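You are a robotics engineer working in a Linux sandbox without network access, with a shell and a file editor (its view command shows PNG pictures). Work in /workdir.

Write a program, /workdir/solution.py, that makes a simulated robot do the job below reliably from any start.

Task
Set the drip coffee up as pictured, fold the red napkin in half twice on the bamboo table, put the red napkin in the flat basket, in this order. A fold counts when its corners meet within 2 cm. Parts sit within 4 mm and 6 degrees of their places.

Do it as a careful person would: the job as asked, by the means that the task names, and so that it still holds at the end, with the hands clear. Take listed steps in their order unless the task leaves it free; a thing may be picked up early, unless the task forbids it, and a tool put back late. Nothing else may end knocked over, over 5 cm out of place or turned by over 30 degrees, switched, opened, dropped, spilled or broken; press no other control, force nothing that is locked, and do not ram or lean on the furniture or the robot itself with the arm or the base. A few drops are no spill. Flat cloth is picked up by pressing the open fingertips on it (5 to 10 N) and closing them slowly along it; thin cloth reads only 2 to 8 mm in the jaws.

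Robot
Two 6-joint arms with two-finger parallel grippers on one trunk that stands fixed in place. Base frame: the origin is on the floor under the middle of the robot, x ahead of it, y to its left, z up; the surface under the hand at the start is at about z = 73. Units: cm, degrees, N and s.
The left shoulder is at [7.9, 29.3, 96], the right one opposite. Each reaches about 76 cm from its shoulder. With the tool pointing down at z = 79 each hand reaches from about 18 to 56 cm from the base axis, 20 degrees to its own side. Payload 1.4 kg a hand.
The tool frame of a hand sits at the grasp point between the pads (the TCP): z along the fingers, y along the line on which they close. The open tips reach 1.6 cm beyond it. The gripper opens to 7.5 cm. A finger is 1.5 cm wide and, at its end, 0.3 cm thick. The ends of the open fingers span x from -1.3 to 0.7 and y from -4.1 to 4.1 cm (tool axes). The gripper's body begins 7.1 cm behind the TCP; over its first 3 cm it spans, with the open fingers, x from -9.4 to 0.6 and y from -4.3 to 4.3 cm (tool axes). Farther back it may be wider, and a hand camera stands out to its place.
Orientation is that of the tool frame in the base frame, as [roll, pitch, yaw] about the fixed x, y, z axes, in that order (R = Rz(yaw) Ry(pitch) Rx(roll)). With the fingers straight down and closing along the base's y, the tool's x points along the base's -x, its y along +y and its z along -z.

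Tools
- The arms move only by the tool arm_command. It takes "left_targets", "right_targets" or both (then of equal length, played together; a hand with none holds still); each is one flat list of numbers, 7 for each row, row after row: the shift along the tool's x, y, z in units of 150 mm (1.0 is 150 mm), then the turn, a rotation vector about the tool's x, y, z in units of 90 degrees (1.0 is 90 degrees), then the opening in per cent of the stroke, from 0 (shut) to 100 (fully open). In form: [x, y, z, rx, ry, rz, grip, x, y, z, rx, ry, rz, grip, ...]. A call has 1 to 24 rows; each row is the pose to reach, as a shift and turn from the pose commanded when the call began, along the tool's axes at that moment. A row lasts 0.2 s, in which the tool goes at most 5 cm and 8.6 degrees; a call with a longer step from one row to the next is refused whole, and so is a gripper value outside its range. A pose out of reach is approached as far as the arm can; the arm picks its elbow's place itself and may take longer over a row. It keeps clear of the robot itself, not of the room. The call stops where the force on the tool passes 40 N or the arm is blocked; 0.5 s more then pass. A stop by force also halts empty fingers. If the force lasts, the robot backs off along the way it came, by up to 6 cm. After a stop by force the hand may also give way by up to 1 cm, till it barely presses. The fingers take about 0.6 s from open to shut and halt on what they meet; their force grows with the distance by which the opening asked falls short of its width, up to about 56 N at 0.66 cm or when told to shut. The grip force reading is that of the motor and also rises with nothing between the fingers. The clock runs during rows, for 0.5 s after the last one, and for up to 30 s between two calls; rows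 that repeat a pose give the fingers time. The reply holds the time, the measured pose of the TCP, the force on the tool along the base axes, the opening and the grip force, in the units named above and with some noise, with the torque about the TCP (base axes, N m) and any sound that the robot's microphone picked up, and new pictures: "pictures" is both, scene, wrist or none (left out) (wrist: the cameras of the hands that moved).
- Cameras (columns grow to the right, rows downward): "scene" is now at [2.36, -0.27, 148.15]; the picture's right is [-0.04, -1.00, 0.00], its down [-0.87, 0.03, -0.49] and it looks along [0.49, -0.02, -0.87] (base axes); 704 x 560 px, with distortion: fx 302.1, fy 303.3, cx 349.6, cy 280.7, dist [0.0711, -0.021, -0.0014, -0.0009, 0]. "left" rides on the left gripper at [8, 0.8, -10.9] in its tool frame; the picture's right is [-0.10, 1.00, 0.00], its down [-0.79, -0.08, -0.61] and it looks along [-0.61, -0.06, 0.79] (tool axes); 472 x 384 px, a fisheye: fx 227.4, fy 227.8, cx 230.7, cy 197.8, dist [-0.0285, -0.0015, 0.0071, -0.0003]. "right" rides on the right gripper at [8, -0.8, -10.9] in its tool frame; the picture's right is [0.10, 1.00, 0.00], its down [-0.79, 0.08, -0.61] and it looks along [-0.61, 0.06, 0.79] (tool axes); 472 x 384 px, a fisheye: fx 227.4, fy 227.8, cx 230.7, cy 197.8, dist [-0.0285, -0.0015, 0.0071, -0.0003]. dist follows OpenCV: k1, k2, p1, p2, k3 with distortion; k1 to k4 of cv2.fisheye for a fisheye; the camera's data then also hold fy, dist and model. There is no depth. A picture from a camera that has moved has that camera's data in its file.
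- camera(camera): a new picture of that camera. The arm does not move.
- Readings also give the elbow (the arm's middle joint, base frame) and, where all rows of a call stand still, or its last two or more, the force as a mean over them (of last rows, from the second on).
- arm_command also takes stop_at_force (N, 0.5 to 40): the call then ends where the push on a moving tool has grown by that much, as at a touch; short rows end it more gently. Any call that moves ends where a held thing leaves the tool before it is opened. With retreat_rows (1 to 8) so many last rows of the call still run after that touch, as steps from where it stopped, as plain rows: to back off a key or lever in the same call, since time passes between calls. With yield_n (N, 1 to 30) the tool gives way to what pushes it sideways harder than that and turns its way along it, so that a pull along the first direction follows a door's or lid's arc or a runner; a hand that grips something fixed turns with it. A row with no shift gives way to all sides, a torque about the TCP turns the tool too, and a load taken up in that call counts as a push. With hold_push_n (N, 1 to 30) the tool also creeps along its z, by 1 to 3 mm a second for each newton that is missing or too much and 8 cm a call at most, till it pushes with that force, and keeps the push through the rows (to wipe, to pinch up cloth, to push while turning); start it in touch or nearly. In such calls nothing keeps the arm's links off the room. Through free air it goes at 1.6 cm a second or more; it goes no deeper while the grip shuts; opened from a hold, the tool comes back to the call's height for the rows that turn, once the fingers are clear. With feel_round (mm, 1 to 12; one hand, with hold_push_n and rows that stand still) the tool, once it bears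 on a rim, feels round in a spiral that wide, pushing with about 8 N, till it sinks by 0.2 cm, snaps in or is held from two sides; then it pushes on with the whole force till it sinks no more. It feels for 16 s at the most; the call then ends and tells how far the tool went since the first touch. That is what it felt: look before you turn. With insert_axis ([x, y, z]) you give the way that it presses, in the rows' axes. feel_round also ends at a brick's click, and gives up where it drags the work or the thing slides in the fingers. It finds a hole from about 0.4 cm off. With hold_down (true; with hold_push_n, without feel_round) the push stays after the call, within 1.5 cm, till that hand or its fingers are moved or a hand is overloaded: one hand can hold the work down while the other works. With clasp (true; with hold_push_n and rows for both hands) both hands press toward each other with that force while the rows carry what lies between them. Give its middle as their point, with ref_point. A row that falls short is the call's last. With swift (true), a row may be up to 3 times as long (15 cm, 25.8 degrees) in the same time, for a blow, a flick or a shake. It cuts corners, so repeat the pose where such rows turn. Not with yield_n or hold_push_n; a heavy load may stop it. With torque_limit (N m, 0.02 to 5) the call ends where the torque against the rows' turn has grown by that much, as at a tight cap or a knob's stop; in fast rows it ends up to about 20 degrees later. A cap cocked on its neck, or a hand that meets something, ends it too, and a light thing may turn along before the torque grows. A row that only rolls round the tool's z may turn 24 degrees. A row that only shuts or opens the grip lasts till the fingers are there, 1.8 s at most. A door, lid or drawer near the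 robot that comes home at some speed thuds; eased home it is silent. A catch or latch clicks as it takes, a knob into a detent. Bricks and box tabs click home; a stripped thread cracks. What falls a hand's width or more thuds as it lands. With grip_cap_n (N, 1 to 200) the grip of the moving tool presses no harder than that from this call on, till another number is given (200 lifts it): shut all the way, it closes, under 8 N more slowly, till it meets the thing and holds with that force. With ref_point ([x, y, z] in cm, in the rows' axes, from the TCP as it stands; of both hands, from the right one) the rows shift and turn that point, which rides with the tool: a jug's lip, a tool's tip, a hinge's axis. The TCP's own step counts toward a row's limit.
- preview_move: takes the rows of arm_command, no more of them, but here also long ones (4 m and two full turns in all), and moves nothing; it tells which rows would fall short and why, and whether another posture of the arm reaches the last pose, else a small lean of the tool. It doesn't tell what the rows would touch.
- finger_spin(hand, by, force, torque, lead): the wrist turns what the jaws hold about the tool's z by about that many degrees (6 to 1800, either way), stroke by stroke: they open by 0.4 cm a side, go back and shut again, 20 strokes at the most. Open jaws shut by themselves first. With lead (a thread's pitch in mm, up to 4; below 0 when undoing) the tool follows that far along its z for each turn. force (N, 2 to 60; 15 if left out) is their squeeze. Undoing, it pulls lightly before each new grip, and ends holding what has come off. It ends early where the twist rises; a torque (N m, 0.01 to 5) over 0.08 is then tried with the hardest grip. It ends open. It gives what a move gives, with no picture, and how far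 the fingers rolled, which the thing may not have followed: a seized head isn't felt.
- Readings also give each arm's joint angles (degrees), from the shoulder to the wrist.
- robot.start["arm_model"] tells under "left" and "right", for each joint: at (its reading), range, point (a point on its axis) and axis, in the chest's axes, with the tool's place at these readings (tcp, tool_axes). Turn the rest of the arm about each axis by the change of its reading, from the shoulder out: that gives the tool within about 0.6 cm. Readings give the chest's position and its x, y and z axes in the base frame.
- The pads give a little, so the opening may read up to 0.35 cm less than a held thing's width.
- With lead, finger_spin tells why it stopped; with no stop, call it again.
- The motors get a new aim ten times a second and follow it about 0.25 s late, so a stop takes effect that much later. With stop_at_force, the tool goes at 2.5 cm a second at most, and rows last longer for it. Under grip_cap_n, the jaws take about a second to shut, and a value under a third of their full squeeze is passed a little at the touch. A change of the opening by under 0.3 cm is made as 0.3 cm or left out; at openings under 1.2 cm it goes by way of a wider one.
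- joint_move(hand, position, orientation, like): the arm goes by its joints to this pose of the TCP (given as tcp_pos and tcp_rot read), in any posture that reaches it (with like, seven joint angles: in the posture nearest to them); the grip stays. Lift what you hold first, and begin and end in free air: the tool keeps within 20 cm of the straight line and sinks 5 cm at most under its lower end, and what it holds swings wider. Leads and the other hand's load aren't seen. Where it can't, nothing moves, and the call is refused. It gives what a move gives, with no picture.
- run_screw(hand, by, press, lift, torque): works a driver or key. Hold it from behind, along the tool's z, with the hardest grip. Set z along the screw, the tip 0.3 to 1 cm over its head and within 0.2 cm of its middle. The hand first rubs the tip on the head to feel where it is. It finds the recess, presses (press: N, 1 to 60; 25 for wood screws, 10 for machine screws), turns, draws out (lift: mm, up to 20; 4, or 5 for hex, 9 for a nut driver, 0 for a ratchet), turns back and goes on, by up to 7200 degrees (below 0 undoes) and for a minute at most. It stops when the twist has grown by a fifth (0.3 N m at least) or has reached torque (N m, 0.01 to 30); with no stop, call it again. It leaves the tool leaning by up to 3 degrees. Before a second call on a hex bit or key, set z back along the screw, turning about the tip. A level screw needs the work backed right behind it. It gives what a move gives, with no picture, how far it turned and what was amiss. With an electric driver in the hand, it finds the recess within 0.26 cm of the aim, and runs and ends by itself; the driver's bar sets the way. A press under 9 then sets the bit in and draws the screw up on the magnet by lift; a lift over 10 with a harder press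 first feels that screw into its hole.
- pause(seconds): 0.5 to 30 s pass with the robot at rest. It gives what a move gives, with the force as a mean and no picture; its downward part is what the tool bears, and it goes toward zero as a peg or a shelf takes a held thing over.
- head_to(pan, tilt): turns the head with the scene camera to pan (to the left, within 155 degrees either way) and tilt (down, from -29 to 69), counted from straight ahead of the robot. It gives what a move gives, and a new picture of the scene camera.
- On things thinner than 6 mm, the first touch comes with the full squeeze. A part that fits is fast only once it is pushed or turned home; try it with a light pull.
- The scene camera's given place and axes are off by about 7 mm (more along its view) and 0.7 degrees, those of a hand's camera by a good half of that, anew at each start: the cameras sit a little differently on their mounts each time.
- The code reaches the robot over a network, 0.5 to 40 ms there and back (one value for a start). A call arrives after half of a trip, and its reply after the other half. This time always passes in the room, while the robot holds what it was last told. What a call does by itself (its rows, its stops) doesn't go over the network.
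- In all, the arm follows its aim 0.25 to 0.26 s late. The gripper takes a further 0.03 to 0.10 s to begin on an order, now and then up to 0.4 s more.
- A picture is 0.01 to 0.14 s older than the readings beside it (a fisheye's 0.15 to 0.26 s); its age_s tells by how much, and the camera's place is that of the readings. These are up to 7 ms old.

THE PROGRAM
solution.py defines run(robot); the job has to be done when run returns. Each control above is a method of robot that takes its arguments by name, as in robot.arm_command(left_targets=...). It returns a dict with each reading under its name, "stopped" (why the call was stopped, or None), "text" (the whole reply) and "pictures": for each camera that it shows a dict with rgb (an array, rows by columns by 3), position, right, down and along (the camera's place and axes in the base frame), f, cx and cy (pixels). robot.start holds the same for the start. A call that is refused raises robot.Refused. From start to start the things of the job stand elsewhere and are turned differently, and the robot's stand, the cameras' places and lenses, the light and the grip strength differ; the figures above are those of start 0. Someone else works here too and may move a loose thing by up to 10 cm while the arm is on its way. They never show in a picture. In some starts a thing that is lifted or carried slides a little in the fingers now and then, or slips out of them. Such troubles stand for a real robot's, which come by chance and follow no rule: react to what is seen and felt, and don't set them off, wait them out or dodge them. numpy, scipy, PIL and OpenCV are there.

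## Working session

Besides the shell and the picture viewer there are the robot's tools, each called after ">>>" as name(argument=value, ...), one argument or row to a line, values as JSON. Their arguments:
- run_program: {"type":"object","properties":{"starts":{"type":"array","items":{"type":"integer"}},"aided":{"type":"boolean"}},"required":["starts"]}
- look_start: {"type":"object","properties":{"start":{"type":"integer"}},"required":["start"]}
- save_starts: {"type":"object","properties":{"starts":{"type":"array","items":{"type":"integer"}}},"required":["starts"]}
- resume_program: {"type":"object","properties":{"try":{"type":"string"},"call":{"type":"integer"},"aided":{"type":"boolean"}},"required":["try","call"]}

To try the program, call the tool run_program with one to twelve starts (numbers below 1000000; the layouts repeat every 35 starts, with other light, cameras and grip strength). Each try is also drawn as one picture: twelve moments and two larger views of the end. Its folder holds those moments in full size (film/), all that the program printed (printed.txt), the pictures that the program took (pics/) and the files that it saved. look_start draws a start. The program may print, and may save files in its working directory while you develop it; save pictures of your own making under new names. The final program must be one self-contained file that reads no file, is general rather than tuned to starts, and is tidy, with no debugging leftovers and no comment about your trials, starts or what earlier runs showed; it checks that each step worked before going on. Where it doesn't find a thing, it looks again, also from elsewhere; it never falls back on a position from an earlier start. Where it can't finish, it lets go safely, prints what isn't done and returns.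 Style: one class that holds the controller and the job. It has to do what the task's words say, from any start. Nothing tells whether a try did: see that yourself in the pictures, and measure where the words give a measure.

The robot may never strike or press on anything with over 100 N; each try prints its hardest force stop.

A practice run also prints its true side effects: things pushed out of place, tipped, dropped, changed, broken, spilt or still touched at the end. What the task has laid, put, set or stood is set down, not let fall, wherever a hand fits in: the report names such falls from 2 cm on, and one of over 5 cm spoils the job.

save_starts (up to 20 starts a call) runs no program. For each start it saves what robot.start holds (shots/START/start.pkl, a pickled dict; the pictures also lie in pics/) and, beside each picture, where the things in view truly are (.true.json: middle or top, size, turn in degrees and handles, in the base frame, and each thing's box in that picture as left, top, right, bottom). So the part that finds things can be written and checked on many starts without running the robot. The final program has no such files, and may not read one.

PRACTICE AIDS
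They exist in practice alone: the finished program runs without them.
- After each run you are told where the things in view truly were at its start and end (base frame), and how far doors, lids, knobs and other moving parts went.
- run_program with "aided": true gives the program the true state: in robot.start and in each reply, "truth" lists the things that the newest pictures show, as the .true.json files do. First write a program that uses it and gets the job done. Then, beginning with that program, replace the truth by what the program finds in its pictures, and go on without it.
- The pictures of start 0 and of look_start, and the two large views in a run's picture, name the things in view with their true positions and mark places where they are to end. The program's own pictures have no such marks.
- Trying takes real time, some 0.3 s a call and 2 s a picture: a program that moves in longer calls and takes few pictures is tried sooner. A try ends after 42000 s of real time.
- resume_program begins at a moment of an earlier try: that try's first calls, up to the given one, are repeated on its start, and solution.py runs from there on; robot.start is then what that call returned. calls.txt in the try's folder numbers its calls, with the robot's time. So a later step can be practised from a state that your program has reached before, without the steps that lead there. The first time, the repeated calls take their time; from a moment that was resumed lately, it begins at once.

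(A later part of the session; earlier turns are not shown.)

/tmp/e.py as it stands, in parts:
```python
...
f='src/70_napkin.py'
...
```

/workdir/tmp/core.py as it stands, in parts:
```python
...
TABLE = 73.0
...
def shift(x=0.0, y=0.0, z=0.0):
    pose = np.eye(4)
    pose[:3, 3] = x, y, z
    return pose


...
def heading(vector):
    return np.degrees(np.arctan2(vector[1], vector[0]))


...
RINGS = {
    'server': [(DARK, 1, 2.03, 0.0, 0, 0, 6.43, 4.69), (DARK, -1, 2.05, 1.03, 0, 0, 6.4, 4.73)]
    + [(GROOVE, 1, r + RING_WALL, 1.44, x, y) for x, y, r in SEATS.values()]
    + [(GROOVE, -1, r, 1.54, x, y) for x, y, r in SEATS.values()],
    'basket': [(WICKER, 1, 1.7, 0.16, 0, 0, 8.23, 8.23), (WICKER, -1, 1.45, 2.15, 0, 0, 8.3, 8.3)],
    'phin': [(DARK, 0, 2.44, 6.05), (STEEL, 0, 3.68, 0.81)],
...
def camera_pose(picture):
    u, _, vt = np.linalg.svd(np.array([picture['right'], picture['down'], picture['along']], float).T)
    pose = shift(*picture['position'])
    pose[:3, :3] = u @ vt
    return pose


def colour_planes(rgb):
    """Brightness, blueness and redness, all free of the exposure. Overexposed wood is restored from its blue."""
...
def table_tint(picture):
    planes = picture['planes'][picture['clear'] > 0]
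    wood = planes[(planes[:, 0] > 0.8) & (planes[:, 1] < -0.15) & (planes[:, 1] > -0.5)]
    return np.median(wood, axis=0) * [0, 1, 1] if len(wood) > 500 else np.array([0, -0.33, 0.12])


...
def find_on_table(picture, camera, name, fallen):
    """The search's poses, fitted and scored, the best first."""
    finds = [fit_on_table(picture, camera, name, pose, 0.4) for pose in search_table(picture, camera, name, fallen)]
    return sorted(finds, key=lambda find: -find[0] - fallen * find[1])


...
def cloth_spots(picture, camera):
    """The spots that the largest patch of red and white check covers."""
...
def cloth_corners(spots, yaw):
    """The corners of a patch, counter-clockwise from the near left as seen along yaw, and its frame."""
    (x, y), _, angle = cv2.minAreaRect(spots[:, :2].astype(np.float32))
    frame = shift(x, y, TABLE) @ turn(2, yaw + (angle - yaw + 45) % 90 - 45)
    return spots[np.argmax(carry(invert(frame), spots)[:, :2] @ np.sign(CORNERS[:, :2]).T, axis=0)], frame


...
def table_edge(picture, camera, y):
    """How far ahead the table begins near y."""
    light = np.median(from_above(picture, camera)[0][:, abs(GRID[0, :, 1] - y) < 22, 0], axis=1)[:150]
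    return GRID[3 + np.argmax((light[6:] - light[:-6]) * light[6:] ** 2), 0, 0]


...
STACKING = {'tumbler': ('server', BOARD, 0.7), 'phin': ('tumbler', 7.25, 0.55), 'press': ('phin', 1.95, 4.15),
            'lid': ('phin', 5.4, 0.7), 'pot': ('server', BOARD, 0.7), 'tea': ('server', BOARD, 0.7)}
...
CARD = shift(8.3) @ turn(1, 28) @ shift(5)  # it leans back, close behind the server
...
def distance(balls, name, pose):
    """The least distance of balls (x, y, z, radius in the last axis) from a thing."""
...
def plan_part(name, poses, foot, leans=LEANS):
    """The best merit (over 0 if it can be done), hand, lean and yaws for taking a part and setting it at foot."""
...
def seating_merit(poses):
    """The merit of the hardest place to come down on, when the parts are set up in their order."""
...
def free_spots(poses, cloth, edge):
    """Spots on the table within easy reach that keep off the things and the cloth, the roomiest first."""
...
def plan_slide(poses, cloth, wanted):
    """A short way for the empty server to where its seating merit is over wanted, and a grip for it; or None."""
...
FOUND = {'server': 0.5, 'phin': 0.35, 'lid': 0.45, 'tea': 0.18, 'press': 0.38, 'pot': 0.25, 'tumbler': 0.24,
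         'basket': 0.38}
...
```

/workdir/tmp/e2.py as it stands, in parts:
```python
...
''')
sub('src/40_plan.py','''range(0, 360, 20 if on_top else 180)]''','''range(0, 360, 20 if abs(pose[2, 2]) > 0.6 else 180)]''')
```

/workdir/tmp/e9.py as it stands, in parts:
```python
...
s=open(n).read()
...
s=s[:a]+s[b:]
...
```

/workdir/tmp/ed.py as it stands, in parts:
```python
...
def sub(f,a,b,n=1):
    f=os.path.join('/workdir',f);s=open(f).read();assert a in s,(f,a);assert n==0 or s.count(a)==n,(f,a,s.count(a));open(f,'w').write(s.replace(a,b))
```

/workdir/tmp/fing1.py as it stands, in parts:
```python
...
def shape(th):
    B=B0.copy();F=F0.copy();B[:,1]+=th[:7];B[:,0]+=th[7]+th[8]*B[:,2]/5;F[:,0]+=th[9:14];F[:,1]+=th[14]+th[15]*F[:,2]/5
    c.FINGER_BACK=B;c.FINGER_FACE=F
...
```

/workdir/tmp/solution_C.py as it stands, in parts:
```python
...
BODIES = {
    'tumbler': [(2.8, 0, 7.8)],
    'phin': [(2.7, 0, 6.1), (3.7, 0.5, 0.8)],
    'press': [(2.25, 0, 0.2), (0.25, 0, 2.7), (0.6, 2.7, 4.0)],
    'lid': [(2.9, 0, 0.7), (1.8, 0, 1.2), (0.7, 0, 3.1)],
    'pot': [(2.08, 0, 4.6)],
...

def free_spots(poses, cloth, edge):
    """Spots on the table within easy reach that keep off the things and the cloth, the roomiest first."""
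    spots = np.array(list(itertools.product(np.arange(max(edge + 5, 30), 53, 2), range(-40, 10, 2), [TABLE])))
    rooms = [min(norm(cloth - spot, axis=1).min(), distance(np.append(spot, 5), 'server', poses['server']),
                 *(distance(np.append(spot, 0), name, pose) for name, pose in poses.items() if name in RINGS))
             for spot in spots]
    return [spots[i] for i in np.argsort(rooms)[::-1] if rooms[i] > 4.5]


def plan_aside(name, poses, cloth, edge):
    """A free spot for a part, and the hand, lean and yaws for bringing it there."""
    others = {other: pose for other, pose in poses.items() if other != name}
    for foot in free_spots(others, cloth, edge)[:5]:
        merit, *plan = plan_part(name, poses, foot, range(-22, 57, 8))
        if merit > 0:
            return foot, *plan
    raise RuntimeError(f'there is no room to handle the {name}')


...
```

View /workdir/runs/060_start1458/film.png

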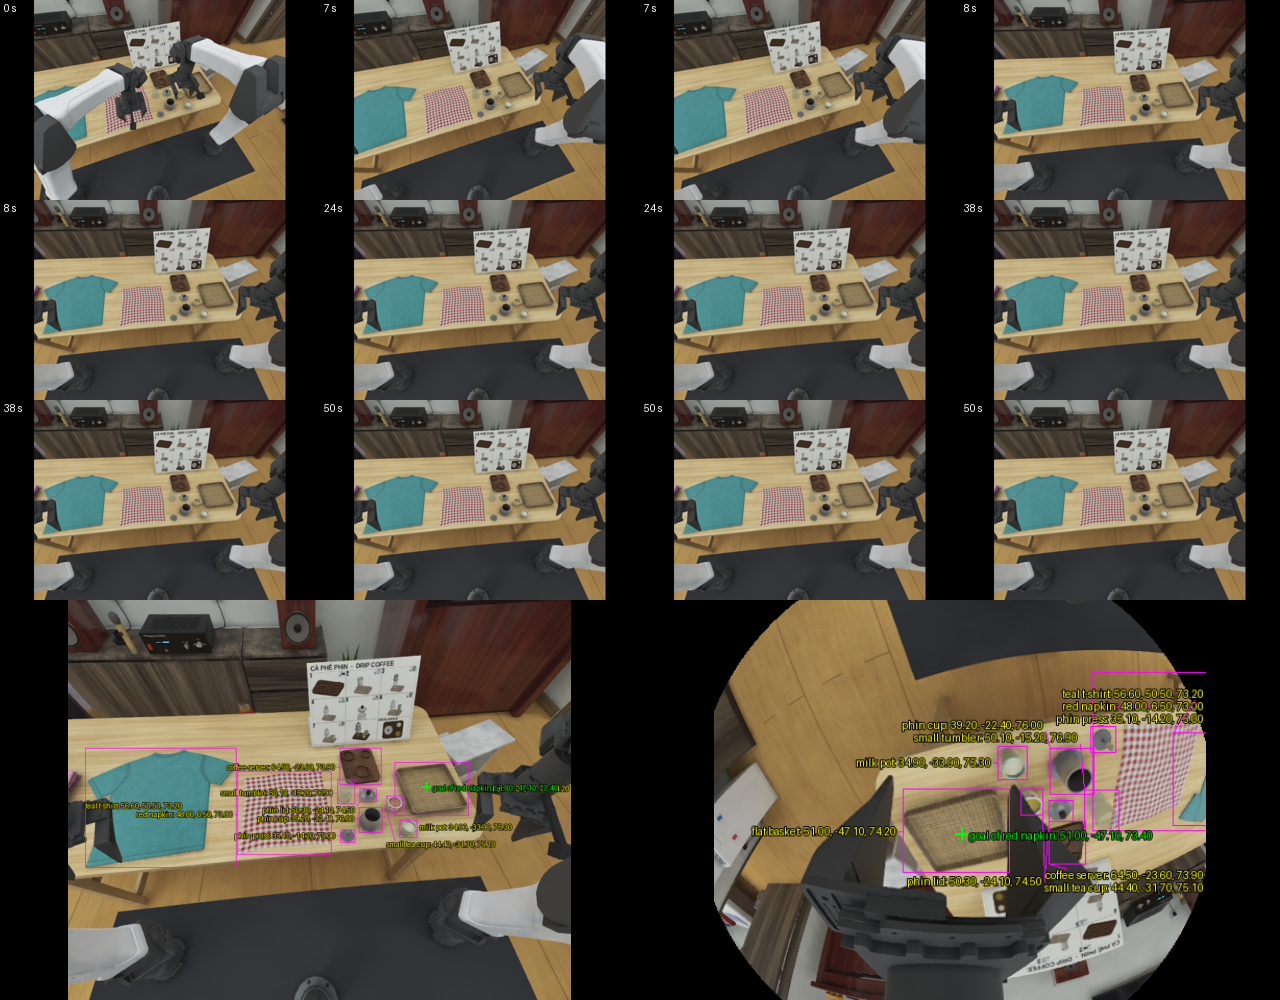

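```bash
cd /workdir/tmp; cat > t11.py <<'E'
import json,time
from PIL import Image
import core
from core import *
def load(k):
    d=json.load(open('../runs/060_start1458/pics/%s.json'%k)); d['rgb']=np.array(Image.open('../runs/060_start1458/pics/%s.png'%k).convert('RGB'))
    d['planes']=colour_planes(d['rgb']); d['clear']=np.ones(d['planes'].shape[:2],'f4'); d['tint']=table_tint(d); return d
sc=load('004_scene'); eye=camera_pose(sc)
poses={'table':shift(z=TABLE)}
for n in FOUND:
    poses[n]=find_on_table(sc,eye,n,False)[0][2]; print(n,poses[n][:2,3].round(1),round(heading(poses[n][:2,0])))
poses['card']=shift(*poses['server'][:3,3])@CARD
spots=cloth_spots(sc,eye); corners,frame=cloth_corners(spots,0); cloth=spots[::7]; edge=table_edge(sc,eye,frame[1,3]); print('edge',edge)
import pickle; pickle.dump((poses,cloth,edge),open('p1458.pkl','wb'))
print('merit',seating_merit(poses)); t=time.time(); print('slide',plan_slide(poses,cloth,2) is not None,time.time()-t)
for n in sorted(STACKING,key=lambda n:norm((poses[n]-poses['server'])[:3,3])):
    others={o:p for o,p in poses.items() if o!=n}
    fs=free_spots(others,cloth,edge); print(n,len(fs),[f[:2].round().tolist() for f in fs[:6]],[round(plan_part(n,poses,f,range(-22,57,8))[0],1) for f in fs[:5]])
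E
timeout 150 python t11.py
```

```text
server [ 64.1 -23.8] 2
phin [ 38.5 -22.5] 0
lid [ 49.6 -24.2] 0
tea [ 43.6 -31.9] 0
press [ 34.5 -14.1] 0
pot [ 34. -34.] 0
tumbler [ 49.7 -15.3] 0
basket [ 50.  -47.4] 2
edge 29.599999999999937
merit -10.961668616408272
slide False 12.079052925109863
lid 0 [] []
tumbler 4 [[43.0, -14.0], [45.0, -14.0], [45.0, -16.0], [47.0, -14.0]] [np.float64(5.4), np.float64(5.4), np.float64(5.4), np.float64(5.4)]
tea 6 [[43.0, -32.0], [45.0, -32.0], [43.0, -30.0], [45.0, -30.0], [41.0, -32.0], [47.0, -32.0]] [np.float64(5.0), np.float64(5.0), np.float64(5.0), np.float64(5.0), np.float64(5.0)]
phin 18 [[37.0, -24.0], [35.0, -24.0], [39.0, -24.0], [39.0, -22.0], [41.0, -22.0], [37.0, -26.0]] [np.float64(5.4), np.float64(5.4), np.float64(5.2), np.float64(5.4), np.float64(5.4)]
press 4 [[35.0, -14.0], [41.0, -14.0], [37.0, -14.0], [39.0, -14.0]] [np.float64(5.3), np.float64(5.0), np.float64(5.3), np.float64(5.2)]
pot 8 [[35.0, -34.0], [35.0, -32.0], [35.0, -36.0], [37.0, -34.0], [35.0, -38.0], [37.0, -32.0]] [np.float64(5.2), np.float64(5.2), np.float64(5.2), np.float64(5.0), np.float64(5.2)]
```

```bash
cd /workdir/tmp; cat > t12.py <<'E'
import pickle,time
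from core import *
poses,cloth,edge=pickle.load(open('p1458.pkl','rb'))
others={o:p for o,p in poses.items() if o!='lid'}
spots = np.array(list(itertools.product(np.arange(max(edge + 5, 30), 53, 2), range(-40, 10, 2), [TABLE])))
rooms = np.array([min(norm(cloth - spot, axis=1).min(), distance(np.append(spot, 5), 'server', others['server']),
     *(distance(np.append(spot, 0), name, pose) for name, pose in others.items() if name in RINGS)) for spot in spots])
for i in np.argsort(-rooms)[:8]: print(spots[i][:2],rooms[i].round(1),round(plan_part('lid',poses,spots[i],range(-22,57,8))[0],1))
t=time.time(); s=plan_slide(others|{'lid':shift(*spots[np.argmax(rooms)])},cloth,2)
print(s and (s[0][-1][:2,3],heading(s[0][-1][:2,0]),s[1]),time.time()-t)
E
timeout 120 python t12.py
```

```text
[ 42.6 -14. ] 4.4 4.3
[ 46.6 -26. ] 4.1 5.0
[ 46.6 -24. ] 4.0 4.9
[ 40.6 -12. ] 4.0 4.9
[ 42.6 -16. ] 4.0 4.4
[ 34.6 -40. ] 3.9 4.8
[ 46.6 -22. ] 3.9 4.4
[ 40.6 -14. ] 3.8 4.7
(array([ 56.0685688 , -26.82352584]), np.float64(14.942498942731207), 'right') 11.931281089782715
```

```bash
cd /workdir/tmp; cat > e5.py <<'E'
from ed import sub
sub('src/40_plan.py','def free_spots(poses, cloth, edge):','def free_spots(poses, cloth, edge, room=4.5):')
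sub('src/40_plan.py','if rooms[i] > 4.5]','if rooms[i] > room]')
sub('src/40_plan.py','''    for foot in free_spots(others, cloth, edge)[:5]:''','''    for foot in free_spots(others, cloth, edge, max(radius for radius, _, _ in BODIES[name]) + 0.7)[:5]:''')
E
python e5.py; cd ..; ./build.sh; diff tmp/solution_C.py solution.py; awk 'length>120' solution.py | head -3; grep -c "^class " solution.py; grep -n "truth\|STEPS\|pickle\|[^_a-z]open(" solution.py; cd tmp; (timeout 150 python mock.py 23 2>&1 | tail -n 2 | cut -c1-260) & timeout 100 python - <<'E'
import pickle
from core import *
poses,cloth,edge=pickle.load(open('p1458.pkl','rb'))
print(plan_aside('lid',poses,cloth,edge))
E
wait; cd ..; python -c "import solution; print(solution.run)"; rm -rf __pycache__
```

```text
770c770
< def free_spots(poses, cloth, edge):
---
> def free_spots(poses, cloth, edge, room=4.5):
776c776
<     return [spots[i] for i in np.argsort(rooms)[::-1] if rooms[i] > 4.5]
---
>     return [spots[i] for i in np.argsort(rooms)[::-1] if rooms[i] > room]
782c782
<     for foot in free_spots(others, cloth, edge)[:5]:
---
>     for foot in free_spots(others, cloth, edge, max(radius for radius, _, _ in BODIES[name]) + 0.7)[:5]:
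1
(array([ 42.6, -14. ,  73. ]), 'right', 18, np.float64(7.567663838160398), np.float64(-6.38704881118468))
23 t235 n113  | first llee 1.0 pinch>travel at [50. 15.] th10 | secon  | stow   p[[-3,20,0],[0,27,0]] [[-12,30,0],[-1,27,0]] t[[0,4,0]] p[[0,8,0]] [[0,8,0]] t[[0,4,0]] p[[0,8,0]] p[[-0,20,0]] a[[1,7,0],[1,47,-1]] a[[1,7,0],[1,47,-1]] a[[1,7,0],[1,47,-1]] a[[1,
<function run at 0x7f8b71ba3ec0>
```

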